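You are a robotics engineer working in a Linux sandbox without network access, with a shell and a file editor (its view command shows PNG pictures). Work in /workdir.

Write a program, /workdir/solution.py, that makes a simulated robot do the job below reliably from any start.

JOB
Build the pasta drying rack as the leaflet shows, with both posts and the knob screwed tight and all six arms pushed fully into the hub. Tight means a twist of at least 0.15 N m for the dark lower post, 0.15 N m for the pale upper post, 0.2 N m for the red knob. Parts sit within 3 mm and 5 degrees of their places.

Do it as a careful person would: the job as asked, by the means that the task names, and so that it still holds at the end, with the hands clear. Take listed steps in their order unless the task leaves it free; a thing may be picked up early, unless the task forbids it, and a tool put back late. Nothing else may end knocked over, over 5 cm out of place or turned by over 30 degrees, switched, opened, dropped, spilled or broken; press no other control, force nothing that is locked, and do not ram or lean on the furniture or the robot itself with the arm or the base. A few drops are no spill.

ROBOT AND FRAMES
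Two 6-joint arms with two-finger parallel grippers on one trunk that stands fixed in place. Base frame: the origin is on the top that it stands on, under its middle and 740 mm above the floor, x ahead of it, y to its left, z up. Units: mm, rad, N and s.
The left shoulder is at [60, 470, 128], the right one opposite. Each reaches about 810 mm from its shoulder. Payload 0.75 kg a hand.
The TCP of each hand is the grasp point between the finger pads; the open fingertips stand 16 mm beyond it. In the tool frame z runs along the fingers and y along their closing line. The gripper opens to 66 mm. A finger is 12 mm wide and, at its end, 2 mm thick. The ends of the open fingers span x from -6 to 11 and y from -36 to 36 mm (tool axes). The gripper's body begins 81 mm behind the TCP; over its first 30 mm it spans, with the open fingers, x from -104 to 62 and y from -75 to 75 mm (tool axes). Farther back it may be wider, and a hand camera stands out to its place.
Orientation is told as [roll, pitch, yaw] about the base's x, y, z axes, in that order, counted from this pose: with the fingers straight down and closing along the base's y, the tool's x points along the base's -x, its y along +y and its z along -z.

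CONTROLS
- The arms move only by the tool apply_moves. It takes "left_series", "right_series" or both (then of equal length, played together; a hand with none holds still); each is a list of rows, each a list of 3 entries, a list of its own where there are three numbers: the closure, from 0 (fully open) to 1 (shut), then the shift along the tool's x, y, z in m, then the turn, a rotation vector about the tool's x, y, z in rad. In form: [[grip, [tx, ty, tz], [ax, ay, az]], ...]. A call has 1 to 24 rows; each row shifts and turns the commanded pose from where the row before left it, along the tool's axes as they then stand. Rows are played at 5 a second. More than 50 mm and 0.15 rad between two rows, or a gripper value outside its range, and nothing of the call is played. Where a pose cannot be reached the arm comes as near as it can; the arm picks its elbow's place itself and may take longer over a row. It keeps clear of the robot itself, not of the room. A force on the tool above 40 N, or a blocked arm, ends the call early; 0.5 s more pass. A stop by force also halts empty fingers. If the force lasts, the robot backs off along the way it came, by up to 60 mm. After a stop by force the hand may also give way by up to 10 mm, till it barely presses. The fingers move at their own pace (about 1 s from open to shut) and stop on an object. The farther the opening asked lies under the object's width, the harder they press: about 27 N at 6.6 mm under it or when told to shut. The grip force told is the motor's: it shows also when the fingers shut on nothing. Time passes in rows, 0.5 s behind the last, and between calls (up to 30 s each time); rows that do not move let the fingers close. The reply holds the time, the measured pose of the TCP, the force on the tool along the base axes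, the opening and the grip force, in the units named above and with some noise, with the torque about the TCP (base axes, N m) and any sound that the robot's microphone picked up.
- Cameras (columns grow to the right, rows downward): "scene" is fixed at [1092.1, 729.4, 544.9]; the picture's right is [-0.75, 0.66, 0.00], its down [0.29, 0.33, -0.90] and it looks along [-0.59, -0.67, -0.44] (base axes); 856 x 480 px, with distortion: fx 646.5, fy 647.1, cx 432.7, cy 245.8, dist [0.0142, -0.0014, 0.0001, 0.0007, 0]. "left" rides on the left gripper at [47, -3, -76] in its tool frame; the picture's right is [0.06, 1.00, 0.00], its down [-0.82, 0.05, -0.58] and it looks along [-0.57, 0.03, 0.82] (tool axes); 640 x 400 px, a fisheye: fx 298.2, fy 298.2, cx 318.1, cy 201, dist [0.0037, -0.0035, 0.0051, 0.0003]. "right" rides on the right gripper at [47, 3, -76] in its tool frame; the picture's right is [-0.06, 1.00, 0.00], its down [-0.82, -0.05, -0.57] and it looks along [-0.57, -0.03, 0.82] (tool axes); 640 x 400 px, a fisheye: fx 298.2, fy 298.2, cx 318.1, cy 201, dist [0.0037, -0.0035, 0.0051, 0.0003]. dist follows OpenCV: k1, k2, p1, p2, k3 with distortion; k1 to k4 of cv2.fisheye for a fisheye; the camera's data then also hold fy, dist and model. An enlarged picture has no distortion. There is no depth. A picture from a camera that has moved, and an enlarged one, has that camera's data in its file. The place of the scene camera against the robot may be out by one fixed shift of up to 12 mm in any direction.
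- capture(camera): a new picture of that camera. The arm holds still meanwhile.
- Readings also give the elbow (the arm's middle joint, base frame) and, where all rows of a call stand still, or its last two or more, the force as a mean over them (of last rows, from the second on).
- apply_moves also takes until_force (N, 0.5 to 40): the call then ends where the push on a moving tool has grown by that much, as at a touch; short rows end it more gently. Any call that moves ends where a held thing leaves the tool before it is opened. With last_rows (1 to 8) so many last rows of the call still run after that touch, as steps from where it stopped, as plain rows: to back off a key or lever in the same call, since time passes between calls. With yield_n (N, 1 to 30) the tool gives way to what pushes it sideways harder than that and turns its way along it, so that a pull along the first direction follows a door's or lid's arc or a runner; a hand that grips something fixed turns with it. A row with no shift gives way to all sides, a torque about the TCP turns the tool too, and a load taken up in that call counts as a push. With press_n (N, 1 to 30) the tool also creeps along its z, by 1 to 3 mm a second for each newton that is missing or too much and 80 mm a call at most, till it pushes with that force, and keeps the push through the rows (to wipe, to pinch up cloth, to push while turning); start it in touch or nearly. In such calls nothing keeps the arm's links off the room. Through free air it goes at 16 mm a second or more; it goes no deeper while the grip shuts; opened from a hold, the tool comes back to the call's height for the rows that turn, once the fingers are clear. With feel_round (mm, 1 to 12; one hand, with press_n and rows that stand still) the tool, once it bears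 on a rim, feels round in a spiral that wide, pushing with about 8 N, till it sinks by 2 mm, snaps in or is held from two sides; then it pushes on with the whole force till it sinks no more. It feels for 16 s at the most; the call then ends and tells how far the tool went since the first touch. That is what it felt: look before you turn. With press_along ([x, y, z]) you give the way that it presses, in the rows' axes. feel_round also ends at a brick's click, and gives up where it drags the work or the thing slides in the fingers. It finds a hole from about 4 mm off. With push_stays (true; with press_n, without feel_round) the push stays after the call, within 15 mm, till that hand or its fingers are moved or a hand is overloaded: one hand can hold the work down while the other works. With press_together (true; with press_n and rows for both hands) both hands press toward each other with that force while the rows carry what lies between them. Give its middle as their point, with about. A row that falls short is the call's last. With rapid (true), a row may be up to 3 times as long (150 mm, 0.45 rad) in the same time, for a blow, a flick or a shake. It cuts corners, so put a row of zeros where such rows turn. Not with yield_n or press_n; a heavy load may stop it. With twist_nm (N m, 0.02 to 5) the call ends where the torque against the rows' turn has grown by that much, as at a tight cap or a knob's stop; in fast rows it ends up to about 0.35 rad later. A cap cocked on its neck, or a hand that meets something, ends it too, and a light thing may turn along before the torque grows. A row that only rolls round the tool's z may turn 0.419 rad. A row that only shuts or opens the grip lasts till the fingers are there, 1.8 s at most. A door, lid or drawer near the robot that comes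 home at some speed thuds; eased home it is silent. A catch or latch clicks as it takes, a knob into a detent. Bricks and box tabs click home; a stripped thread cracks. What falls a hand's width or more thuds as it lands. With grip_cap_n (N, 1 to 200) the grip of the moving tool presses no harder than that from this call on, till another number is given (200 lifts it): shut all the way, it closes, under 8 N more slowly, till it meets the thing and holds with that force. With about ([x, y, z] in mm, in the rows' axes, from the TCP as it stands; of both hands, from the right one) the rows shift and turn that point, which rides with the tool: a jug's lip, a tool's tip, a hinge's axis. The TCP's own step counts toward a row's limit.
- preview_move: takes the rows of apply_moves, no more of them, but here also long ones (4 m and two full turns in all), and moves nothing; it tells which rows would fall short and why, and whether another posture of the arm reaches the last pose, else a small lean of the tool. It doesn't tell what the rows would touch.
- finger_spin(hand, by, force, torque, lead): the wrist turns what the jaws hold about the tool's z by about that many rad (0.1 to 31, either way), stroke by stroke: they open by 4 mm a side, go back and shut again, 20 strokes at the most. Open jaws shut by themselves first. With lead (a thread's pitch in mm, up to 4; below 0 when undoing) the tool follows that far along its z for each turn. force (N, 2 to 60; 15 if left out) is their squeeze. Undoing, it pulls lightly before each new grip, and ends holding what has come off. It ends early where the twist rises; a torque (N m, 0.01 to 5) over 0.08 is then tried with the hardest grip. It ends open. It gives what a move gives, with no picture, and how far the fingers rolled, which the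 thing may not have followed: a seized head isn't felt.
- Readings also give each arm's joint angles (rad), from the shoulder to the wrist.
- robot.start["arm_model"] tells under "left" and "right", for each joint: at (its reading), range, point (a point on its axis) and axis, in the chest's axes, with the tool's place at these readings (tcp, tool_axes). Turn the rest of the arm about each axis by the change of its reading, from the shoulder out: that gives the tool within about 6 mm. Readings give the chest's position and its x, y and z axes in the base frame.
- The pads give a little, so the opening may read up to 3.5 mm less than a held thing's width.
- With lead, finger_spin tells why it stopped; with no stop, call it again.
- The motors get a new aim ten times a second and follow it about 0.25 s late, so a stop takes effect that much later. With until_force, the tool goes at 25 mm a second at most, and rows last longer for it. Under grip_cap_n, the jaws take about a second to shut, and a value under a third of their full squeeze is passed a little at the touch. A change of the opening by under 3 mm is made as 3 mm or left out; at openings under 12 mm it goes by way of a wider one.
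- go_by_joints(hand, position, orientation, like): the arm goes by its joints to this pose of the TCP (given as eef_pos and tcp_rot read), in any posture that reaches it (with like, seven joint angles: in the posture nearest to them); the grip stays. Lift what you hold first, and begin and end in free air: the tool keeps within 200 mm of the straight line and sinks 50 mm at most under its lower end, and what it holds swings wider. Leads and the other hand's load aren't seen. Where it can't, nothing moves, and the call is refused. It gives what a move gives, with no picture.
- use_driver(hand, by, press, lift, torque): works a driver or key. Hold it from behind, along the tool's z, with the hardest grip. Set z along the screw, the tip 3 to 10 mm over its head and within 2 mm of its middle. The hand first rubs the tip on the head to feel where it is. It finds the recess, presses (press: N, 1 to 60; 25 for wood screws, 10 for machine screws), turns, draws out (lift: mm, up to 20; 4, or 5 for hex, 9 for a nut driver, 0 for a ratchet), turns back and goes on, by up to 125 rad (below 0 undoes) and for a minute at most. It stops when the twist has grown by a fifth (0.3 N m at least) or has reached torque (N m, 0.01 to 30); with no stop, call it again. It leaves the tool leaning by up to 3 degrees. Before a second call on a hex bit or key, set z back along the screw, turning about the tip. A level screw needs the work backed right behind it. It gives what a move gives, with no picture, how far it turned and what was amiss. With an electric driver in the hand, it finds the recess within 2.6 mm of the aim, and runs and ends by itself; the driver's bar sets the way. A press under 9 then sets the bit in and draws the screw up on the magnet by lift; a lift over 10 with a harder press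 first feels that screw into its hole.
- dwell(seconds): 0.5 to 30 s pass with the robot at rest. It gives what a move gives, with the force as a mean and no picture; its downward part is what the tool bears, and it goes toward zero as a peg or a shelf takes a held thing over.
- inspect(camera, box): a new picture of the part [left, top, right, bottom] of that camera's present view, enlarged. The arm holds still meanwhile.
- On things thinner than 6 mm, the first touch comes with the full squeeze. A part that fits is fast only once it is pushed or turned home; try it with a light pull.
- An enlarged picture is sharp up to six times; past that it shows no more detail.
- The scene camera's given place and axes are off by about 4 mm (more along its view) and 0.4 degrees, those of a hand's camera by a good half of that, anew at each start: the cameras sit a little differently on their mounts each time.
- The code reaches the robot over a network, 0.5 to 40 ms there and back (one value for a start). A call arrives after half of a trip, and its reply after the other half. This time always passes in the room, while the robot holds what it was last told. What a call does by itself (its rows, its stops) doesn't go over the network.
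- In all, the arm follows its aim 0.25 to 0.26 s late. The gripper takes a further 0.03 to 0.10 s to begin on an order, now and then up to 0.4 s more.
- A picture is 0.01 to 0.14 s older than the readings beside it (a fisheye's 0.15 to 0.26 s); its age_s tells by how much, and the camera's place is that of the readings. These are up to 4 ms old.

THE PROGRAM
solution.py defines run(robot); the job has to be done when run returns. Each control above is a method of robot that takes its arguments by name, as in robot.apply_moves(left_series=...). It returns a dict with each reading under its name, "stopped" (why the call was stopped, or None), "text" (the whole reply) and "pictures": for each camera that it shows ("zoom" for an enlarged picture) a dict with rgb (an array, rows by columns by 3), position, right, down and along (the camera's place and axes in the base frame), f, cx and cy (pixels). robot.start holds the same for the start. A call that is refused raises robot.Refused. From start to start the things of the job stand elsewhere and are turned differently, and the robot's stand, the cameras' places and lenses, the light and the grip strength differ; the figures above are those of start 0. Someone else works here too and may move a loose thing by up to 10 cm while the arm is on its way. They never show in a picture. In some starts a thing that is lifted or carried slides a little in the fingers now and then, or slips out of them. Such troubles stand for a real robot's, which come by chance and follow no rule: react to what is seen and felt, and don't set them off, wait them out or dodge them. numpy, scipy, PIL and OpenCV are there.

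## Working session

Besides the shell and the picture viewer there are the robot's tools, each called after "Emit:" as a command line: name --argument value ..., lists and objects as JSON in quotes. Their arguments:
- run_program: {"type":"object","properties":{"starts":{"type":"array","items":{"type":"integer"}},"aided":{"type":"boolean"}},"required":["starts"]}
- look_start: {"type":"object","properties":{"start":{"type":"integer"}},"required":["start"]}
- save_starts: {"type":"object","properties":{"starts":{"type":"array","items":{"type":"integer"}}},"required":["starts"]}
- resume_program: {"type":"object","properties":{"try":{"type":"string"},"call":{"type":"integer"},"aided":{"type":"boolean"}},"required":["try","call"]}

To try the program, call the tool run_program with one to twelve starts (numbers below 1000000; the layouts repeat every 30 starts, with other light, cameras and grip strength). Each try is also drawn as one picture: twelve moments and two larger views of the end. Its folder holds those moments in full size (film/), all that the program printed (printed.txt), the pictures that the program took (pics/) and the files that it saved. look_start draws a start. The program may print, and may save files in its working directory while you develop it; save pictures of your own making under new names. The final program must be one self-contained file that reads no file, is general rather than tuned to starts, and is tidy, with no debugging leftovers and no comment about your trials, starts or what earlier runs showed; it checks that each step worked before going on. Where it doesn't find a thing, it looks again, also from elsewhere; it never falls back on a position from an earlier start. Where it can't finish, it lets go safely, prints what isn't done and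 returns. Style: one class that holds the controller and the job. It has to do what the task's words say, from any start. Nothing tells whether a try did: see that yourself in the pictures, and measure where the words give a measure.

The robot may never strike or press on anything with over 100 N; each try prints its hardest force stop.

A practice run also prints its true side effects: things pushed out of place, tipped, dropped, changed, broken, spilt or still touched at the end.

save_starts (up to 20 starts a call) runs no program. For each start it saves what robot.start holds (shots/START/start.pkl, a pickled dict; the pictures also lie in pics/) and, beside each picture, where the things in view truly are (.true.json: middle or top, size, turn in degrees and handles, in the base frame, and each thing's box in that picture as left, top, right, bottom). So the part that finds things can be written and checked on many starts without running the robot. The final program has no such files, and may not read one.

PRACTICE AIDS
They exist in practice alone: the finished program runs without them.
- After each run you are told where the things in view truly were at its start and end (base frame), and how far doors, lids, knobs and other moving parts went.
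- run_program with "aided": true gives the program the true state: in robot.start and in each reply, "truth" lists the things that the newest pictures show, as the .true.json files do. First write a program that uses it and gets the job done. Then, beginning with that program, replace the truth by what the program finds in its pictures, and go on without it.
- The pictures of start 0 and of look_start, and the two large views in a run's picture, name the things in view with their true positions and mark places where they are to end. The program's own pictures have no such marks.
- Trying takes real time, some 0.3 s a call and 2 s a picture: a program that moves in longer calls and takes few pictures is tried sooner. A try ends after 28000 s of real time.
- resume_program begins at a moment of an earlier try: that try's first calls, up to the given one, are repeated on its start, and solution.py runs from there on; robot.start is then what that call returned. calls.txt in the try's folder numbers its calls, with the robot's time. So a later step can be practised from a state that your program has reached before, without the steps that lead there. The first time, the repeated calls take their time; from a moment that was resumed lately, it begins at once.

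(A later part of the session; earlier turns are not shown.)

```bash
cd /workdir; ls runs | tail -15; ls runs/028* | head -30; cat scratch/catch3.py | head -50; cat tools/hooks.py | head -80
```

```text
027_start5
027_start8
027_start9
028_start30
028_start34
028_start36
028_start37
028_start38
028_start41
028_start42
028_start43
028_start45
028_start46
028_start48
028_start49
runs/028_start30:
calls.txt
film
film.png
log.pkl
log.txt
look_0002.jpg
look_0005.jpg
look_0012.jpg
look_0014.jpg
look_0016.jpg
look_0019.jpg
look_0022.jpg
look_0024.jpg
look_0026.jpg
look_0029.jpg
look_0031.jpg
look_0034.jpg
look_0042.jpg
look_0055.jpg
look_0058.jpg
look_0059.jpg
look_0062.jpg
look_0063.jpg
look_0065.jpg
look_0070.jpg
look_0075.jpg
look_0080.jpg
look_0091.jpg
look_0098.jpg
import re,sys,glob,numpy as np
run=sys.argv[1]; only=len(sys.argv)>2
for f in sorted(glob.glob('/workdir/runs/%s_start*/log.txt'%run)):
    L=open(f,errors='ignore').read().split('\n'); T=[]
    for i,l in enumerate(L):
        m=re.match(r'\[(\d+)\] try (\w+) (\d) (\S+) wiggle (\S+) roll (\S+) \[(.*?)\] \[(.*?)\]',l)
        if m: T.append((int(m[1]),m[2],float(m[4]),float(m[5]),np.array(m[7].split(),float),np.array(m[8].split(),float),m[6]))
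        m=re.match(r'\[(\d+)\] CAUGHT (\d+) (\w+) \d az (\S+) \S+ rho (\S+)',l)
        if m:
            az=np.radians(float(m[4])); w=np.array([np.cos(az),np.sin(az),0])
            fell=any('thud' in x or 'did not stay' in x for x in L[i:i+8])
            k=max(j for j,t in enumerate(T) if t[2]==13.5); h0=T[max(k-1,0)][5]
            if fell or not only: print(f.split('/')[-2][9:],m[3][0],m[1],'n%d tw%s roll%s'%(len(T),m[2],T[-1][6]),' '.join('%.1f>%.1f(%+.1f)'%(t[2],t[4][2],(t[5]-h0)@w) for t in T[max(k-1,0):]),'FELL' if fell else '')
            T=[]
import time,traceback,pickle,os
np.set_printoptions(precision=2,suppress=True,linewidth=220)
LOG=[]; TXT=open('log.txt','w'); BASE=[0]; KEEP_PICS=False; OVERLAY=False
def say(*a):
    print('[%d]'%(len(LOG)+BASE[0]),*[('%.2f'%x if isinstance(x,float) else x) for x in a],file=TXT); TXT.flush()
_call=RackBuilder.call
def call(self,name,**kw):
    t0=time.time(); r=_call(self,name,**kw); t0=time.time()-t0
    d={k:v for k,v in r.items() if k not in('pictures','truth')}; d['call']=name; d['real']=t0; d['kw']=kw; d['n']=len(LOG)+1+BASE[0]
    d['aim']=[a.aim.copy() for a in self.arms]; d['q']=[a.q.copy() for a in self.arms]; d['lead']=[a.lead.copy() for a in self.arms]
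    if KEEP_PICS: d['pics']=r.get('pictures')
    LOG.append(d); self.reply={k:v for k,v in r.items() if k!='pictures'}
    if 'heard' in r['text'] or 'sound' in r['text'].lower(): say('  TEXT',[l for l in r['text'].split('\n') if 'heard' in l or 'sound' in l.lower()])
    if r.get('stopped'): say('  STOP',r['stopped'])
    return r
RackBuilder.call=call
_look=RackBuilder.look
def look(self,bodies,views):
    views=[v for v in views if v is not None]; before=[b.at.copy() for b in bodies]; tools=[a.joints.at.copy() for a in self.arms]
    t=time.time(); r=_look(self,bodies,views); n=len(LOG)+BASE[0]
    say('  look %.1fs'%(time.time()-t),' '.join('%s%s%s'%(b.kind,'+' if b in r else '-',getattr(b,'support',np.zeros(0)).astype(int).tolist())+('%s'%(b.at[:3,3]-p[:3,3]).round(1) if len(bodies)<4 else '') for b,p in zip(bodies,before)).replace(', ','/') if len(bodies)<6 else '%d of %d'%(len(r),len(bodies)),'tool',*['%.1f'%norm(a.joints.at[:3,3]-p[:3,3]) for a,p in zip(self.arms,tools)])
    if OVERLAY and views:
        ims=[draw(v,chained(v.links),[b for b in bodies]) for v in views]; ims=[cv2.resize(i,(int(i.shape[1]*560/i.shape[0]),560)) for i in ims]
        cv2.imwrite('look_%04d.jpg'%n,np.hstack(ims),[1,85])
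    return r
RackBuilder.look=look
def checkpoint(c,name):
    r=c.robot; c.robot=None; n=len(LOG)+BASE[0]; pickle.dump((n,c.__dict__),open('state_%s.pkl'%name,'wb')); c.robot=r; say('CHECKPOINT',name,n)
def resumed(robot,path):
    c=RackBuilder.__new__(RackBuilder); BASE[0],d=pickle.load(open(path,'rb')); c.__dict__.update(d); c.robot=robot
    for a in c.arms: a.sent=a.asked
    return c
def truth(c,cam='scene'):
    T=c.call('capture',camera=cam).get('truth',[]); T=T['things'] if isinstance(T,dict) else T
    return T
def tell(c,*words):
    say('truth',[(t['name'],t['centre'],t['yaw'],t['tilt']) for t in truth(c) if any(w in t['name'] for w in words)])
def run(robot):
    t=time.time(); pickle.dump(robot.start,open('start.pkl','wb'))
    try: main(robot)
    except Exception: say(traceback.format_exc()); print(traceback.format_exc()[-300:])
    say('real',time.time()-t); pickle.dump(LOG,open('log.pkl','wb'))
_explore=RackBuilder.explore
def explore(self,arm,*a):
    t=time.time(); r=_explore(self,arm,*a); say('explore',arm.name,r and len(r),'%.1fs'%(time.time()-t)); return r
RackBuilder.explore=explore
```

```bash
cd /workdir; python3 scratch/catch3.py 028 | cut -c1-170
```

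```text
30 l 570 n3 tw0 roll0 5.5>5.2(+0.0) 13.5>6.2(-2.1) -1.9>6.4(+2.1) 
30 r 612 n3 tw0 roll0 5.5>4.2(+0.0) 13.5>5.8(-5.4) -5.6>4.3(+2.6) 
30 l 800 n3 tw0 roll0 5.5>4.9(+0.0) 13.5>6.7(-4.3) -3.6>6.1(+2.2) 
30 r 906 n13 tw1 roll27 5.5>6.7(+0.0) 13.5>11.7(-0.1) 6.4>12.0(+1.7) 4.4>11.7(+3.0) 
30 l 1010 n5 tw1 roll-54 8.0>8.4(+0.0) 13.5>14.5(+0.2) 8.7>15.0(+3.2) 
30 l 1147 n3 tw0 roll0 5.5>4.6(+0.0) 13.5>6.0(-4.7) -4.6>5.4(+2.7) 
30 r 1199 n4 tw0 roll0 5.5>5.9(+0.0) 13.5>6.0(-1.8) -1.8>5.8(+0.8) -2.0>5.6(+2.5) FELL
34 l 694 n19 tw5 roll-27 5.5>3.3(+0.0) 13.5>11.3(+0.1) 5.6>11.4(+0.7) 3.6>11.2(+1.2) 1.6>11.1(+3.1) 
34 r 740 n3 tw0 roll0 5.5>5.7(+0.0) 13.5>6.4(-2.6) -2.2>5.6(+3.1) 
34 l 880 n4 tw0 roll0 5.5>4.9(+0.0) 13.5>6.6(-4.4) -3.8>5.8(+1.2) -1.4>5.9(+5.5) 
34 r 925 n4 tw0 roll0 5.5>5.4(+0.0) 13.5>6.6(-1.8) -1.3>6.7(+1.1) -1.4>6.2(+3.1) FELL
36 l 573 n3 tw0 roll0 5.5>3.9(+0.0) 13.5>5.6(-4.2) -4.6>5.7(+2.5) 
36 r 618 n4 tw0 roll0 5.5>6.0(+0.0) 13.5>7.5(-1.5) -0.0>7.8(+0.7) -0.5>7.6(+3.2) FELL
37 l 685 n9 tw2 roll0 5.5>5.3(+0.0) 13.5>5.7(-4.5) -4.8>4.6(+2.3) 
37 r 723 n3 tw0 roll0 5.5>4.6(+0.0) 13.5>5.9(-2.2) -2.3>6.3(+1.6) 
37 l 859 n3 tw0 roll0 5.5>3.6(+0.0) 13.5>5.6(-4.9) -5.3>5.0(+2.9) FELL
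38 l 573 n3 tw0 roll0 5.5>5.6(+0.0) 13.5>6.6(-2.4) -1.7>7.2(+2.6) 
38 r 620 n4 tw0 roll0 5.5>4.4(+0.0) 13.5>6.6(-2.7) -2.1>6.5(+1.2) -1.4>6.2(+3.7) FELL
38 r 738 n12 tw1 roll54 9.7>12.5(+0.0) 13.5>16.6(-0.3) 12.7>18.6(+0.2) 10.7>18.4(+0.4) 8.7>18.2(+1.9) 
38 l 881 n3 tw0 roll0 5.5>4.3(+0.0) 13.5>5.7(-3.4) -3.6>6.0(+2.5) 
38 r 991 n13 tw1 roll0 5.5>4.9(+0.0) 13.5>6.0(-3.4) -3.4>6.1(+1.4) -2.0>6.4(+2.5) 
38 l 1144 n4 tw0 roll0 5.5>4.9(+0.0) 13.5>5.5(-4.0) -4.5>5.5(+1.2) -2.5>5.7(+5.3) 
38 r 1201 n5 tw0 roll0 5.5>4.0(+0.0) 13.5>6.5(-0.3) 0.2>7.0(+0.4) -1.5>5.8(+3.9) FELL
41 l 563 n3 tw0 roll0 5.5>5.0(+0.0) 13.5>6.5(-2.0) -1.4>6.6(+1.6) 
41 r 613 n4 tw0 roll0 5.5>4.0(+0.0) 13.5>6.3(-3.1) -2.9>5.2(+1.2) -1.7>5.8(+2.8) 
41 l 758 n3 tw0 roll0 5.5>6.6(+0.0) 13.5>6.6(-3.2) -2.6>6.5(+1.8) FELL
41 l 811 n3 tw0 roll0 5.5>5.3(+0.0) 13.5>6.9(-2.9) -2.0>7.5(+4.2) 
41 r 991 n28 tw5 roll0 5.5>3.8(+0.0) 13.5>4.6(-2.3) -3.7>4.8(+0.8) -3.4>4.5(+1.6) 
41 l 1135 n4 tw0 roll0 5.5>4.2(+0.0) 13.5>6.8(-3.8) -3.0>7.1(+1.4) -1.2>7.3(+5.0) FELL
41 l 1214 n3 tw0 roll0 5.5>5.7(+0.0) 13.5>7.4(-4.1) -2.8>7.2(+2.1) 
41 r 1264 n3 tw0 roll0 5.5>3.4(+0.0) 13.5>5.1(-3.1) -4.0>5.3(+1.5) 
42 l 753 n3 tw0 roll0 5.5>5.6(+0.0) 13.5>6.6(-3.5) -2.9>6.0(+2.2) 
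42 r 802 n4 tw0 roll0 5.5>5.0(+0.0) 13.5>4.9(-2.7) -3.9>4.7(+1.7) 
42 l 937 n3 tw0 roll0 5.5>5.1(+0.0) 13.5>6.2(-4.9) -4.7>5.3(+1.8) 
42 r 996 n5 tw0 roll0 5.5>5.4(+0.0) 13.5>7.2(-1.0) 0.1>7.4(+0.4) -0.8>7.3(+1.9) FELL
43 l 647 n3 tw0 roll0 5.5>5.0(+0.0) 13.5>6.5(-3.5) -2.9>6.8(+1.6) 
43 r 703 n5 tw0 roll0 5.5>6.1(+0.0) 13.5>6.0(-2.8) -2.7>6.4(+0.9) -2.0>5.2(+5.2) FELL
43 r 903 n3 tw0 roll0 5.5>5.0(+0.0) 13.5>6.4(-2.5) -2.1>7.0(+2.9) FELL
43 r 971 n4 tw0 roll6 5.5>6.2(+0.0) 13.5>6.8(-2.5) -1.7>7.9(+1.6) 
43 l 1122 n5 tw1 roll-54 8.2>8.8(+0.0) 13.5>14.7(+0.2) 7.7>13.4(+2.6) 
46 l 713 n16 tw3 roll0 5.5>6.4(+0.0) 13.5>6.4(-2.4) -2.0>6.6(+0.1) -1.6>6.7(+3.9) FELL
46 l 790 n5 tw1 roll-54 5.8>5.2(+0.0) 13.5>11.9(-0.0) 4.8>10.8(+1.3) 
46 r 834 n3 tw0 roll0 5.5>4.0(+0.0) 13.5>6.6(-3.7) -3.1>6.1(+2.0) FELL
46 r 909 n5 tw1 roll57 7.0>7.8(+0.0) 13.5>14.7(-0.1) 9.7>15.4(+1.8) 
46 l 1048 n3 tw0 roll0 5.5>5.8(+0.0) 13.5>6.9(-3.6) -2.7>6.5(+2.8) FELL
46 r 1103 n4 tw0 roll0 5.5>3.7(+0.0) 13.5>6.9(-0.4) 0.5>6.7(+0.6) -1.1>6.1(+3.5) FELL
46 l 1173 n3 tw0 roll-27 5.5>3.5(+0.0) 13.5>14.1(+0.8) 8.4>14.8(+5.8) 
46 r 1242 n5 tw0 roll27 5.5>6.0(+0.0) 13.5>12.8(-0.2) 5.8>11.2(+0.5) 3.8>11.3(+1.8) 
46 l 1387 n3 tw0 roll0 5.5>3.8(+0.0) 13.5>6.8(-3.3) -2.5>7.5(+2.9) 
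46 r 1440 n3 tw0 roll0 5.5>3.6(+0.0) 13.5>6.6(+0.0) 0.6>6.6(+2.2) 
48 l 586 n4 tw0 roll0 5.5>3.8(+0.0) 13.5>6.1(-0.5) -0.5>6.2(+0.4) -1.9>6.1(+1.9) 
48 r 663 n12 tw3 roll27 5.5>6.4(+0.0) 13.5>14.4(+0.2) 8.4>14.4(+2.5) 
48 l 816 n5 tw0 roll0 5.5>6.4(+0.0) 13.5>6.8(-3.4) -2.6>6.5(+2.0) 
48 r 865 n4 tw0 roll0 5.5>3.5(+0.0) 13.5>6.8(+0.0) 0.8>6.9(+1.1) -1.2>6.7(+2.9) 
48 l 1042 n3 tw0 roll0 5.5>6.0(+0.0) 13.5>6.6(-2.5) -1.9>6.6(+2.6) FELL
48 r 1112 n9 tw1 roll0 5.5>4.8(+0.0) 13.5>6.3(-2.9) -2.6>6.5(+0.3) -1.7>6.0(+0.4) -3.7>5.9(+1.6) FELL
48 l 1184 n5 tw1 roll-54 9.7>11.7(+0.0) 13.5>12.9(-0.4) 9.0>15.0(+1.4) 
49 l 566 n3 tw0 roll-27 5.5>5.0(+0.0) 13.5>12.1(-0.1) 7.4>13.9(+4.3) 
49 r 663 n14 tw2 roll0 5.5>5.1(+0.0) 13.5>7.0(-1.5) -0.5>6.6(+1.4) -0.9>6.1(+1.9) 
49 l 797 n3 tw0 roll0 5.5>4.4(+0.0) 13.5>6.3(-4.0) -3.7>7.2(+4.2) 
49 r 929 n18 tw3 roll0 5.5>4.0(+0.0) 13.5>6.4(-1.5) -1.0>6.3(+1.2) -1.6>6.2(+2.2) 
49 l 1118 n3 tw0 roll0 5.5>4.6(+0.0) 13.5>7.2(-3.8) -2.6>8.8(+3.6) 
49 r 1168 n5 tw0 roll0 5.5>4.4(+0.0) 13.5>6.2(-1.2) -1.0>6.3(+0.3) -1.8>6.1(+0.7) -3.8>5.9(+1.7) FELL
```

```bash
cd /workdir; for s in 30 43; do echo == $s; grep -E "TROUBLE|STOP|TEXT|DONE|CAUGHT" runs/028_start$s/log.txt | cut -c1-190 | tail -32; done
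```

```text
== 30
[174] DONE dark 0.49 [([415.0, -12.0, 81.0], 16.0, 0, [24.0, 137.0])] None
[308] DONE pale 1.20 [([402.0, -13.0, 193.0], 148.0, 0, [124.0, 261.0])] None
[331]   STOP stopped in row 9 (right hand): the held thing left the tool; the commanded pose is now the measured one
[331] TROUBLE add_to_rack the right arm was stopped Traceback (most recent call last):
[382] DONE hub 1.29 [([403.0, -13.0, 232.0], -141.0, 0, [214.0, 250.0])] None
[534] DONE knob 1.68 [([391.0, -18.0, 267.0], 1.0, 0, [250.0, 283.0])] None
[570] CAUGHT 0 left 5 az 79 6.39 rho -0
[612] CAUGHT 0 right 2 az -101 4.31 rho 0
[702] TROUBLE straighten a wooden arm does not stand straight Traceback (most recent call last):
[751] PAIR DONE 0 hub ([395.0, -17.0, 232.0], 170.0, 0) | az50 r81.7 lat0.7 z227 yaw0 t8 | az-129 r81.8 lat2.1 z227 yaw1 t12 low []
[800] CAUGHT 0 left 0 az 111 6.14 rho 0
[845]   TEXT ['heard: thud']
[906] CAUGHT 1 right 3 az -70 11.68 rho -35
[947] TROUBLE fit_pair the hub or a wooden arm at it is not seen where it should be Traceback (most recent call last):
[1010] CAUGHT 1 left 0 az 110 14.97 rho 54
[1043]   STOP stopped in row 4 (left hand): the force on the tool passed its limit at 40 N (the readings are from after the stop); the commanded pose is now the measured one
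[1101] PAIR DONE 1 hub ([400.0, -19.0, 232.0], 104.0, 0) | az-16 r81.3 lat-0.6 z226 yaw-1 t8 | az164 r82.3 lat-0.3 z226 yaw0 t12 | az45 r82.0 lat1.4 z226 yaw1 t176 | az-136 r82.0 lat0.0 z227
[1147] CAUGHT 0 left 1 az 104 5.43 rho 0
[1199] CAUGHT 0 right 4 az -77 5.63 rho -23
[1201]   TEXT ['heard: thud']
[1207] TROUBLE fit_pair a wooden arm did not stay in its hole Traceback (most recent call last):
[1266] TROUBLE fit_pair the wooden arm cannot be picked up Traceback (most recent call last):
[1337] TROUBLE fit_pair the wooden arm cannot be picked up 
[1390] TROUBLE fit_pair the wooden arm cannot be picked up 
[1443] TROUBLE fit_pair the wooden arm cannot be picked up 
[1496] TROUBLE fit_pair the wooden arm cannot be picked up 
== 43
[43]   STOP stopped in row 18 (left hand): the held thing left the tool; the commanded pose is now the measured one
[180] DONE dark 0.41 [([435.0, 88.0, 81.0], -11.0, 0, [24.0, 137.0])] None
[310] TROUBLE add_to_rack the left arm was stopped on its way Traceback (most recent call last):
[343] DONE pale 1.31 [([435.0, 88.0, 193.0], -49.0, 0, [124.0, 261.0])] None
[382] TROUBLE add_to_rack the hub cannot be brought to its place as it is held Traceback (most recent call last):
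[439] DONE hub 1.57 [([435.0, 87.0, 232.0], 40.0, 0, [214.0, 250.0])] None
[607] DONE knob 1.43 [([438.0, 95.0, 267.0], 20.0, 0, [250.0, 283.0])] None
[647] CAUGHT 0 left 2 az 91 6.75 rho -1
[703] CAUGHT 0 right 5 az -89 5.23 rho -22
[705]   TEXT ['heard: thud']
[711] TROUBLE fit_pair a wooden arm did not stay in its hole Traceback (most recent call last):
[857] TROUBLE fit_pair the wooden arm cannot be picked up Traceback (most recent call last):
[903] CAUGHT 0 right 5 az -89 7.02 rho -21
[905]   TEXT ['heard: thud']
[911] TROUBLE fit_pair a wooden arm did not stay in its hole 
[971] CAUGHT 0 right 5 az -89 7.86 rho -13
[1069] PAIR DONE 0 hub ([442.0, 94.0, 232.0], -16.0, 0) | az44 r81.3 lat-0.7 z228 yaw-1 t10 | az-136 r81.3 lat-0.7 z227 yaw-1 t106 low [[298.0, -61.0, 6.0]]
[1122] CAUGHT 1 left 3 az 104 13.36 rho 54
[1172] TROUBLE fit_pair a wooden arm slipped out of the fingers Traceback (most recent call last):
[1273] TROUBLE straighten a wooden arm does not stand straight Traceback (most recent call last):
[1324]   TEXT ['heard: thud']
[1332] TROUBLE straighten the hub or a wooden arm at it is not seen where it should be Traceback (most recent call last):
[1348] TROUBLE straighten the hub or a wooden arm at it is not seen where it should be 
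[1366] TROUBLE straighten the hub or a wooden arm at it is not seen where it should be 
[1387] TROUBLE straighten the hub or a wooden arm at it is not seen where it should be 
[1406] TROUBLE straighten the hub or a wooden arm at it is not seen where it should be 
```

```bash
cd /workdir; awk -F'[][]' '$2>=1100 && $2<=1335' runs/028_start43/log.txt | grep -vE "look|^ *File|^    " | cut -c1-210 | head -70
```

```text
[1104] try left 3 5.50 wiggle 0 roll 0 [-0.36 -0.    3.65] [443.76  93.98 214.47]
[1107] try left 3 13.50 wiggle 0.00 roll 0 [-0.32 -0.1  14.58] [444.17  94.97 214.55]
[1113] try left 3 8.16 wiggle 0.00 roll -27 [-0.12 -0.05  8.85] [444.06  95.09 214.63]
[1116] try left 3 13.50 wiggle 0.00 roll -27 [-0.27 -0.02 14.67] [444.4   95.41 214.6 ]
[1122] try left 3 7.65 wiggle 0.00 roll -54 [ 0.11  0.15 13.36] [442.43  97.4  215.07]
[1122] CAUGHT 1 left 3 az 104 13.36 rho 54
[1132] grasp arm ('right', np.float64(1.4), np.int64(12), np.float64(36.0), 110, array([-10.16,  -0.  ,  18.29]), array([-0.32,  0.  , -0.95]))
[1158] try right 0 5.50 wiggle 0 roll 42 [-0.2   0.26  4.93] [443.82  95.52 214.71]
[1161] try right 0 13.50 wiggle 0.00 roll 42 [ 0.28  0.3  12.51] [444.11  95.73 214.61]
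[1172] TROUBLE fit_pair a wooden arm slipped out of the fingers Traceback (most recent call last):
[1207] push [6. 6.] [0.93 0.05] [6.26 9.69] [17, 13] 
[1208] push [9. 9.] [1.18 0.59] [6.26 9.69] [21, 10] 
[1209] push [12. 12.] [1.43 0.91] [6.26 9.69] [17, 14] 
[1210] push [15. 15.] [1.79 2.81] [6.26 9.69] [22, 15] 
[1211] push [15. 15.] [2.25 3.95] [6.26 9.69] [24, 16] 
[1212] push [15. 15.] [2.6  3.76] [6.26 9.69] [23, 18] 
[1213] push [18. 18.] [3.29 5.11] [6.26 9.69] [24, 15] 
[1214] push [18. 18.] [3.45 5.88] [6.26 9.69] [24, 18] 
[1215] push [21. 21.] [5.49 5.91] [6.26 9.69] [25, 25] 
[1216] push [21. 21.] [5.9  5.89] [6.26 9.69] [31, 24] 
[1217] push [24. 24.] [6.93 4.83] [6.26 9.69] [34, 28] 
[1218] push [24. 27.] [6.93 4.79] [6.26 9.69] [30, 28] 
[1219] push [24. 30.] [7.05 4.41] [6.26 9.69] [30, 24] 
[1229] pushed hub [444.8  95.1 214.3] yaw 103.2 depth [19.  18.8] off80 [-0.2 -0.5] [-0.6 -2.6] |F| [1, 4]
[1229] CHECKPOINT pair1 1229
[1229] None
[1245] straighten hub [446.9  94.4 214.4] yaw 52.3 depth [18.5 18.5] off80 [-2.6 -0.6] [-2.7 -0.8] |F| [14, 11]
[1249] straighten hub [447.1  95.1 214.5] yaw 52.7 depth [18.5 18.5] off80 [-1.2 -1.4] [-2.  -2.7] |F| [3, 15]
[1253] straighten hub [447.1  95.1 214.5] yaw 52.7 depth [18.5 18.5] off80 [-0.3 -1. ] [-1.8  0.2] |F| [9, 12]
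[1257] straighten hub [447.1  95.2 214.5] yaw 52.7 depth [18.5 18.5] off80 [-0.  -0.1] [-1.4 -0.1] |F| [2, 19]
[1261] straighten hub [447.1  95.2 214.5] yaw 52.6 depth [18.5 18.5] off80 [0.1 0.7] [-0.5 -1.6] |F| [3, 21]
[1265] straighten hub [447.1  94.9 214.6] yaw 52.5 depth [18.5 18.4] off80 [0.4 1.2] [-0.3  1.3] |F| [2, 2]
[1273] let go hub [447.1  94.7 214.5] yaw 52.3 depth [18.5 18.5] off80 [0.4 1. ] [ 1.4 -3.3] |F| [6, 19]
[1273] TROUBLE straighten a wooden arm does not stand straight Traceback (most recent call last):
[1301] straighten hub [451.5  91.9 214.6] yaw 44.4 depth [18.5 18.4] off80 [-2.5  2.9] [-4.2 -3.6] |F| [15, 7]
[1305] straighten hub [452.2  92.1 214.6] yaw 44.5 depth [18.5 18.4] off80 [-0.7  0. ] [-3.9 -4.5] |F| [22, 6]
[1309] straighten hub [452.1  91.9 214.6] yaw 44.6 depth [18.5 18.5] off80 [0.  0.5] [-1.   0.5] |F| [4, 4]
[1313] straighten hub [452.1  92.1 214.6] yaw 44.6 depth [18.5 18.5] off80 [0.1 0.9] [-0.8  0.1] |F| [3, 22]
[1317] straighten hub [452.3  91.8 214.6] yaw 44.6 depth [18.5 18.5] off80 [0.1 0.8] [-0.3  0.4] |F| [5, 16]
[1321] straighten hub [452.3  91.8 214.7] yaw 44.6 depth [18.5 18.5] off80 [0. 1.] [-0.1  0.6] |F| [18, 4]
[1324]   TEXT ['heard: thud']
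[1332] TROUBLE straighten the hub or a wooden arm at it is not seen where it should be Traceback (most recent call last):
```

```bash
cd /workdir; awk -F'[][]' '$2>=780 && $2<=950' runs/028_start30/log.txt | grep -vE "look|^ *File|^    " | cut -c1-210 | head -40
```

```text
[794] try left 0 5.50 wiggle 0 roll 0 [-0.26  0.49  4.88] [392.38 -15.46 215.09]
[797] try left 0 13.50 wiggle 0.00 roll 0 [-0.4   0.49  6.7 ] [394.21 -19.38 215.54]
[800] try left 0 -3.60 wiggle 0.00 roll 0 [-0.31 -0.62  6.14] [391.63 -13.36 215.8 ]
[800] CAUGHT 0 left 0 az 111 6.14 rho 0
[810] grasp arm ('right', np.float64(1.8), np.int64(12), np.float64(36.0), 110, array([-10.16,  -0.  ,  10.79]), array([-0.34, -0.13, -0.93]))
[838] try right 3 5.50 wiggle 0 roll 0 [-0.17  0.35  4.2 ] [391.31 -14.28 215.02]
[841] try right 3 13.50 wiggle 0.00 roll 0 [-0.2   0.32  6.27] [391.24 -13.52 215.1 ]
[844] try right 3 -0.47 wiggle 0.00 roll 0 [-0.3   0.32  6.02] [391.36 -14.61 215.  ]
[845]   TEXT ['heard: thud']
[847] try right 3 -1.73 wiggle 0.00 roll 0 [ 0.61 -3.64 -2.17] [391.57 -14.06 214.94]
[862] try right 3 5.50 wiggle 0 roll 0 [1.71 0.81 0.95] [391.25 -13.25 214.91]
[865] try right 3 5.50 wiggle 0.90 roll 0 [0.81 0.95 1.95] [391.33 -13.18 214.91]
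[868] try right 3 5.50 wiggle 1.60 roll 0 [0.46 0.58 2.64] [391.64 -13.33 214.93]
[871] try right 3 -4 wiggle 0.00 roll 0 [ 2.97 -1.42 -3.45] [391.82 -13.75 214.97]
[891] try right 3 5.50 wiggle 0 roll 0 [1.33 1.44 1.68] [391.33 -12.97 214.95]
[894] try right 3 5.50 wiggle 0.90 roll 0 [0.42 0.34 6.66] [391.63 -13.3  214.89]
[897] try right 3 13.50 wiggle 0.00 roll 0 [-0.18  0.37 11.65] [391.55 -13.23 214.95]
[903] try right 3 6.43 wiggle 0.00 roll 27 [ 0.23  0.19 12.02] [392.41 -14.86 215.31]
[906] try right 3 4.43 wiggle 0.00 roll 27 [ 0.27  0.13 11.68] [393.49 -15.77 215.48]
[906] CAUGHT 1 right 3 az -70 11.68 rho -35
[930] push [6. 6.] [4.22 1.44] [1.67 8.83] [14, 12] 
[931] push [6. 6.] [8.97 3.23] [1.67 8.83] [15, 15] 
[932] push [6. 6.] [13.71  5.61] [1.67 8.83] [15, 12] 
[933] push [6. 6.] [18.35  8.68] [1.67 8.83] [15, 16] 
[934] push [6. 6.] [22.84 12.34] [1.67 8.83] [15, 17] 
[947] TROUBLE fit_pair the hub or a wooden arm at it is not seen where it should be Traceback (most recent call last):
```

```bash
cd /workdir; ls runs/028_start43/ | grep look_13 | tr '\n' ' '; tail -c 1500 runs/028_start43/printed.txt; python3 - <<'E'
import cv2,numpy as np
a=[cv2.imread('/workdir/runs/028_start43/look_%d.jpg'%n) for n in (1321,1329)]
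a=[x for x in a if x is not None]
w=max(x.shape[1] for x in a)
im=np.vstack([np.pad(x,((0,0),(0,w-x.shape[1]),(0,0))) for x in a])
cv2.imwrite('/workdir/scratch/v.jpg',cv2.resize(im,None,fx=0.7,fy=0.7),[1,85])
E
```

```text
look_1301.jpg look_1305.jpg look_1309.jpg look_1313.jpg look_1317.jpg look_1321.jpg look_1329.jpg look_1332.jpg look_1337.jpg look_1340.jpg look_1346.jpg look_1348.jpg look_1354.jpg look_1357.jpg look_1364.jpg look_1366.jpg look_1373.jpg look_1376.jpg look_1385.jpg look_1387.jpg look_1394.jpg look_1397.jpg Stopped, as the hub or a wooden arm at it is not seen where it should be. Not fitted: arms 3 and 4, arms 5 and 6.
```

View /workdir/scratch/v.jpg

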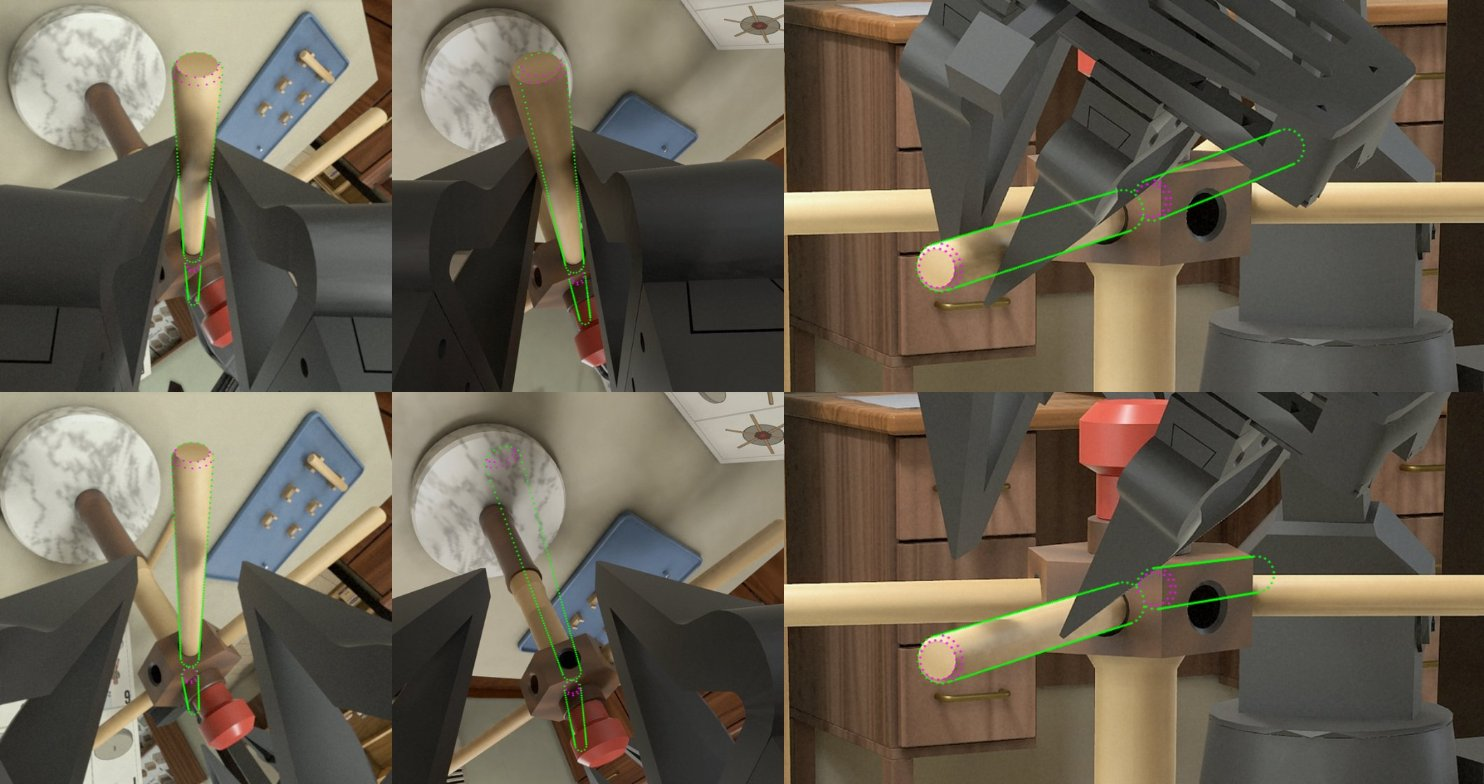

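```bash
cd /workdir; awk -F'[][]' '$2>=906 && $2<=947' runs/028_start30/log.txt | grep -E "look" | cut -c1-210 | head -20; ls runs/028_start30/ | grep -E "look_09[0-4]" | tr '\n' ' '; cat src/e_arm.py | head -40; grep -n "def part" -A8 src/*.py; grep -n "def confirmed" -A8 src/d_fit.py
```

```text
[906]   look 1.2s pale+[[7/8]/[71/74]] hub+[[116/157]/[177/199]] knob+[[56/72]/[98/117]] arm+[[93/95]/[139/141]] tool 0.0 0.3
[906]   look 0.0s  tool 0.0 0.0
[911]   look 0.6s pale+[[72/79]/[70/73]][-0.1  1.4 -0.4] hub+[[343/366]/[174/196]][-0.2  1.9 -0.4] knob+[[199/226]/[95/113]][-0.2  2.1 -0.4] tool 0.0 0.9
[911]   look 0.1s arm+[[85/85]/[160/160]][-0.4  0.1 -0. ] tool 0.0 0.4
[917]   look 0.8s pale+[[80/80]/[77/78]/[68/73]][ 0.6 -0.7 -0.3] hub+[[247/257]/[243/257]/[174/196]][ 0.6 -0.6 -0.3] knob+[[42/52]/[65/78]/[100/120]][ 0.6 -0.5 -0.3] tool 0.9 0.9
[917]   look 0.5s arm+[[63/95]/[0/0]/[7/50]][ 0.1 -0.3 -0.2] arm+[[0/0]/[192/192]/[111/111]][ 0.  -1.2  0.4] tool 0.4 0.4
[944]   look 0.6s pale+[[64/64]/[72/74]/[72/73]][ 0.1  0.2 -0.1] hub+[[247/257]/[261/284]/[174/195]][ 0.1  0.1 -0.1] knob+[[45/52]/[72/87]/[100/118]][ 0.1  0.1 -0.1] tool 0.2 0.4
[944]   look 0.4s arm-[[50/114]/[0/0]/[7/43]][-0.  -0.1  0. ] arm+[[0/0]/[191/191]/[103/103]][ 0.1 -0.4 -0.1] tool 0.1 0.6
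[947]   look 0.8s pale+[[67/68]/[72/75]/[73/73]][-0.  -0.1 -0.1] hub+[[235/250]/[263/286]/[179/201]][ 0.  -0.1 -0. ] knob+[[41/52]/[71/86]/[96/117]][ 0.  -0.1 -0.1] tool 0.2 0.5
[947]   look 0.6s arm-[[47/111]/[0/0]/[7/44]][ 0.1 -0.1  0. ] arm+[[0/0]/[190/190]/[103/103]][ 0.2 -0.9  0.1] tool 0.1 0.5
look_0900.jpg look_0903.jpg look_0906.jpg look_0911.jpg look_0917.jpg look_0944.jpg look_0947.jpg 
# ---------------------------------------------------------------- the arms' kinematics

JOINTS = [0, 1, 3, 4, 5, 6]
JOINT_ERROR, JOINT_WANDER = rad([1.0, 1.0, 1.2, 2.5, 2.5, 3.0]), rad([0.08, 0.12, 0.15, 0.2, 0.2, 0.2])


def about_y(a):
    c, s, o = np.cos(a), np.sin(a), np.zeros_like(a)
    return np.stack([c, o, s, o, o + 1, o, -s, o, c], -1).reshape(np.shape(a) + (3, 3))


def about_z(a):
    c, s, o = np.cos(a), np.sin(a), np.zeros_like(a)
    return np.stack([c, -s, o, s, c, o, o, o, o + 1], -1).reshape(np.shape(a) + (3, 3))


def make_arm(name, start):
    """Link lengths and conventions of one arm; joint angles are kept with the right arm's signs."""
    told = start["arm_model"][name]
    point, side = np.array(told["point"]), -np.sign(told["axis"][0][2])
    sign = np.array([-side, 1, 1, -side, 1, -side])
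    upper = point[3] - point[1]
    return Record(name=name, side=side, sign=sign, leaflet=None, shoulder=point[1] + start["chest position"],
                  upper=norm(upper), fore=norm(point[5] - point[3]), hand=norm(told["tcp"] - point[5]),
                  lean=np.arctan2(upper @ heading(sign[0] * told["at"][0]), upper[2]) - told["at"][1],
                  limits=np.sort(np.array(told["range"])[JOINTS] * sign[:, None], axis=1))


def skeleton(arm, q):
    """Elbow, wrist and tool pose at the joint angles q."""
    waist = about_z(q[0])
    elbow = arm.shoulder + waist @ about_y(q[1] + arm.lean)[:, 2] * arm.upper
    forearm = waist @ about_y(q[1] + q[2])
    wrist = elbow + forearm[:, 2] * arm.fore
    axes = forearm @ about_z(q[3]) @ about_y(q[4]) @ about_z(q[5])
    return elbow, wrist, pose(wrist + axes[:, 2] * arm.hand, axes)


def forward(arm, q):
src/b_shapes.py:48:def part(kind, *links):
src/b_shapes.py-49-    """A body at the end of a chain of links. Its tag makes it equal to itself alone."""
src/b_shapes.py-50-    return Record(tag=object(), kind=kind, links=list(links), at=chained(links))
src/b_shapes.py-51-
src/b_shapes.py-52-
src/b_shapes.py-53-def middle(body):
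src/b_shapes.py-54-    low, high, _ = SPAN[body.kind]
src/b_shapes.py-55-    return apply(body.at, [0, 0, (low + high) / 2])
src/b_shapes.py-56-
284:def confirmed(body):
285-    """Whether at least one view of the last fit bore the body out."""
286-    good, shown = body.support.T
287-    return bool(((good >= 14) & (good > 0.6 * shown)).any())
```

```bash
cd /workdir; python3 - <<'E'
import cv2,numpy as np
im=cv2.imread('/workdir/runs/028_start30/look_0917.jpg')
cv2.imwrite('/workdir/scratch/v.jpg',cv2.resize(im,None,fx=0.65,fy=0.65),[1,85])
E
sed -n 150,287p src/d_fit.py
```

```text
def search(belief, group):
    """Tries many states of the belief, along the few directions in which it leaves the outlines of one view most in
    doubt, for the one that best lays them on their colours. Returns that as rough matches, and how good it is."""
    group = [seen for seen in (thinned(seen, max(24, 110 // len(group))) for seen in group) if len(seen.point) >= 6]
    if not group:
        return [], 0.0
    parts = [[pixel_rows(belief, seen, axis) for axis in np.eye(2)] for seen in group]
    pixel = np.vstack([across[0] for across, _ in parts])
    rows = np.vstack([np.stack([across[1], down[1]], 1) for across, down in parts]).reshape(2 * len(pixel), -1)
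    sizes, modes = np.linalg.eigh(rows @ belief.covariance @ rows.T)
    modes = (modes[:, -5:] * np.sqrt(np.maximum(sizes[-5:], 0))).T.reshape(5, -1, 2)
    doubt = np.sqrt((modes ** 2).sum((0, 2)).mean())
    if doubt < 1.5:
        return [], 0.0
    normal, material = (np.concatenate([getattr(seen, name) for seen in group]) for name in ("normal", "material"))
    thickness = np.concatenate([np.full(len(seen.point), THICKNESS[seen.body.kind] * seen.scale) for seen in group])
    chance = np.random.default_rng(0)
    tried = np.zeros((1, 5))
    for width, count in ((1.4, int(np.clip(12 * doubt ** 2, 200, 2500))), (0.4, 400), (0.15, 250), (0.05, 150)):
        tried = np.vstack([tried, tried[np.arange(count) % len(tried)] + chance.normal(0, width, (count, 5))])
        at = pixel[:, None] + np.tensordot(tried, modes, 1).swapaxes(0, 1)
        depth = (normal * np.clip(np.minimum(0.5 * width * doubt, thickness), 1.5, None)[:, None])[:, None]
        gain = material_chance(group[0].view, material, at - depth) - material_chance(group[0].view, material, at + depth)
        score = gain.mean(0) - 0.003 * (tried ** 2).sum(1)
        tried = tried[np.argsort(-score)[:max(2, int(12 * width))]]
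    targets = np.split(pixel + np.tensordot(tried[0], modes, 1), np.cumsum([len(seen.point) for seen in group])[:-1])
    matches = []
    for seen, target in zip(group, targets):
        noise = np.hypot(1.5, 0.12 * doubt)
        matches += [Record(view=seen.view, body=seen.body, point=seen.point, target=target, slack=4 * doubt + 6,
                           normal=np.tile(axis, (len(target), 1)), weight=np.full(len(target), 2 / len(pixel) / noise ** 2))
                    for axis in np.eye(2)]
    return (matches if score.max() > 0.1 else []), float(score.max())


def likeness(seen, step, within, beyond, pixels):
    """How much a step in tone looks like the body's edge, given the chance of its material on either side."""
    covered, glare = (sample(image, pixels) * (seen.body.kind != "finger") for image in (seen.view.chance["black"], seen.view.glare))
    within = np.maximum(within, 0.4 * glare * (seen.material == "pale")[:, None])
    beyond = np.where(seen.rim[:, None], 1 - 0.6 * beyond, 0.3 + 0.7 * beyond)
    return step ** 2 / (step ** 2 + 0.035 ** 2) * np.minimum(0.15 + 1.5 * within, 1) * beyond * (1 - 0.8 * covered)


def agreement(seen, axes, origins, reach):
    """For each of many poses of a body, how much of its outline lies within reach (mm) of an edge."""
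    camera = chained(seen.view.links)
    span = np.maximum(reach * seen.view.focal[0] / norm(apply(seen.body.at, seen.point) - camera[:3, 3], axis=1), 1.0)
    pixels = project(seen.view, camera, np.tensordot(seen.point, axes, (1, 2)) + origins)
    inner, outer = (pixels + side * (seen.normal * span[:, None])[:, None] for side in (-1, 1))
    step = norm(sample(seen.view.tones, inner) - sample(seen.view.tones, outer), axis=2) / np.sqrt(4 * span)[:, None]
    within, beyond = (material_chance(seen.view, seen.material, at) for at in (inner, outer))
    rarity = (np.abs(seen.normal @ seen.normal.T) > 0.9).sum(1) ** -0.5
    return rarity @ likeness(seen, step, within, beyond, inner)


def find_edges(seen, span):
    """For each outline point the offset along its normal to the likeliest edge, and how sure that is."""
    steps = np.arange(-span - 4, span + 4.01, 0.5)
    line = seen.pixel[:, None] + seen.normal[:, None] * steps[:, None]
    tones = sum(sample(seen.view.tones, line + seen.along[:, None] * k) for k in (-1.5, 0, 1.5)) / 3
    own = material_chance(seen.view, seen.material, line)
    slope = norm(tones[:, 9:-7] - tones[:, 7:-9], axis=2)
    within, beyond = ((own[:, a:a + slope.shape[1]] + own[:, b:b + slope.shape[1]]) / 2 for a, b in ((1, 4), (12, 15)))
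    offsets, quality = steps[8:-8], likeness(seen, slope, within, beyond, line[:, 3:3 + slope.shape[1]])
    quality[:, 1:-1] *= (slope[:, 1:-1] >= slope[:, 2:]) & (slope[:, 1:-1] >= slope[:, :-2])
    quality[:, [0, -1]] = 0
    pick = np.clip((quality * slope ** 0.3 * np.exp(-(offsets / span) ** 2)).argmax(1), 1, len(offsets) - 2)
    rows = np.arange(len(pick))
    left, mid, right = (slope[rows, pick + k] for k in (-1, 0, 1))
    refined = np.clip(0.25 * (right - left) / np.maximum(2 * mid - left - right, 1e-6), -0.25, 0.25)
    return offsets[pick] + refined, quality[rows, pick] * np.where(seen.material == "steel", 0.5, 1.0)


def solve(belief, prior, drift, matches, rounds=3):
    """Moves the links so that outline points meet their edges (robust Gauss-Newton); returns their drift."""
    for _ in range(rounds):
        information, pull = np.zeros_like(prior[1]), np.zeros(len(drift))
        for seen in matches:
            pixel, rows = pixel_rows(belief, seen, seen.normal)
            miss = ((seen.target - pixel) * seen.normal).sum(1)
            weight = seen.weight / (1 + (miss / seen.slack) ** 2) ** 2
            information += rows.T @ (rows * weight[:, None])
            pull += rows.T @ (weight * miss)
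        posterior = np.linalg.solve(np.eye(len(drift)) + prior[1] @ information, prior[1])
        drift = posterior @ (pull + information @ drift)
        restore(belief, prior, drift)
        belief.covariance = (posterior + posterior.T) / 2
    return drift


def fit(belief, views, bodies, others=(), spans=(3.0, 1.6, 0.8, 0.4, 0.0)):
    """Updates the belief from the bodies' outlines in the views. Each body gets its support: how many of its
    outline's points were found, and how many lay open to view. The others only hide things."""
    everything = list(bodies) + [b for b in others if b not in bodies]

    def outlines():
        for body in everything:
            body.at = chained(body.links)
        found = (visible_outline(view, body, everything) for view in views for body in bodies)
        return [seen for seen in found if seen is not None]

    prior, drift, rough = snapshot(belief), np.zeros(len(belief.covariance)), []
    for together in (True, False, False) if len(bodies) > 1 else (False, False):
        found = outlines()
        groups = [[seen for seen in found if seen.view is view] for view in views] if together else [[s] for s in found]
        fresh = [match for group in groups if group for match in search(belief, group)[0]]
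        rough = [old for old in rough if not any(m.view is old.view and m.body is old.body for m in fresh)] + fresh
        if fresh:
            drift = solve(belief, prior, drift, rough)
        for item in (body.links[-1] for body in bodies if together and body.links[-1].belief is belief):
            belief.covariance[item.index, item.index] += prior[1][item.index, item.index]
    for level, span in enumerate(spans):
        matches = outlines()
        for seen in matches:
            reach = np.ceil(min(max(span * seen.scale, 1 + len(spans) - level), 16.0))
            seen.offset, seen.quality = find_edges(seen, reach)
            seen.target = seen.pixel + seen.normal * seen.offset[:, None]
            noise = np.hypot(0.3, ROUGHNESS.get(seen.body.kind, 0.1) * seen.scale) + 0.25 * (reach - 2)
            seen.slack = max(0.8 * reach, 2.5 * noise)
            seen.weight = seen.quality * min(1.0, 30 / len(seen.pixel)) / noise ** 2
        drift = solve(belief, prior, drift, matches)
    for body in everything:
        body.at = chained(body.links)
    for body in bodies:
        body.support = np.zeros((len(views), 2))
    for seen in matches:
        pixel = project(seen.view, chained(seen.view.links), apply(seen.body.at, seen.point))
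        miss = ((seen.target - pixel) * seen.normal).sum(1)
        good = (seen.quality > 0.3) & (np.abs(miss) < max(1.3, (0.3 + ROUGHNESS.get(seen.body.kind, 0.1)) * seen.scale))
        open_to_view = (sample(seen.view.chance["black"], pixel - 3 * seen.normal) < 0.5) | (seen.body.kind == "finger")
        index = [view is seen.view for view in views].index(True)
        seen.body.support[index] = good.sum(), ((open_to_view & seen.rim & (seen.material != "steel")) | good).sum()


def confirmed(body):
    """Whether at least one view of the last fit bore the body out."""
    good, shown = body.support.T
    return bool(((good >= 14) & (good > 0.6 * shown)).any())
```

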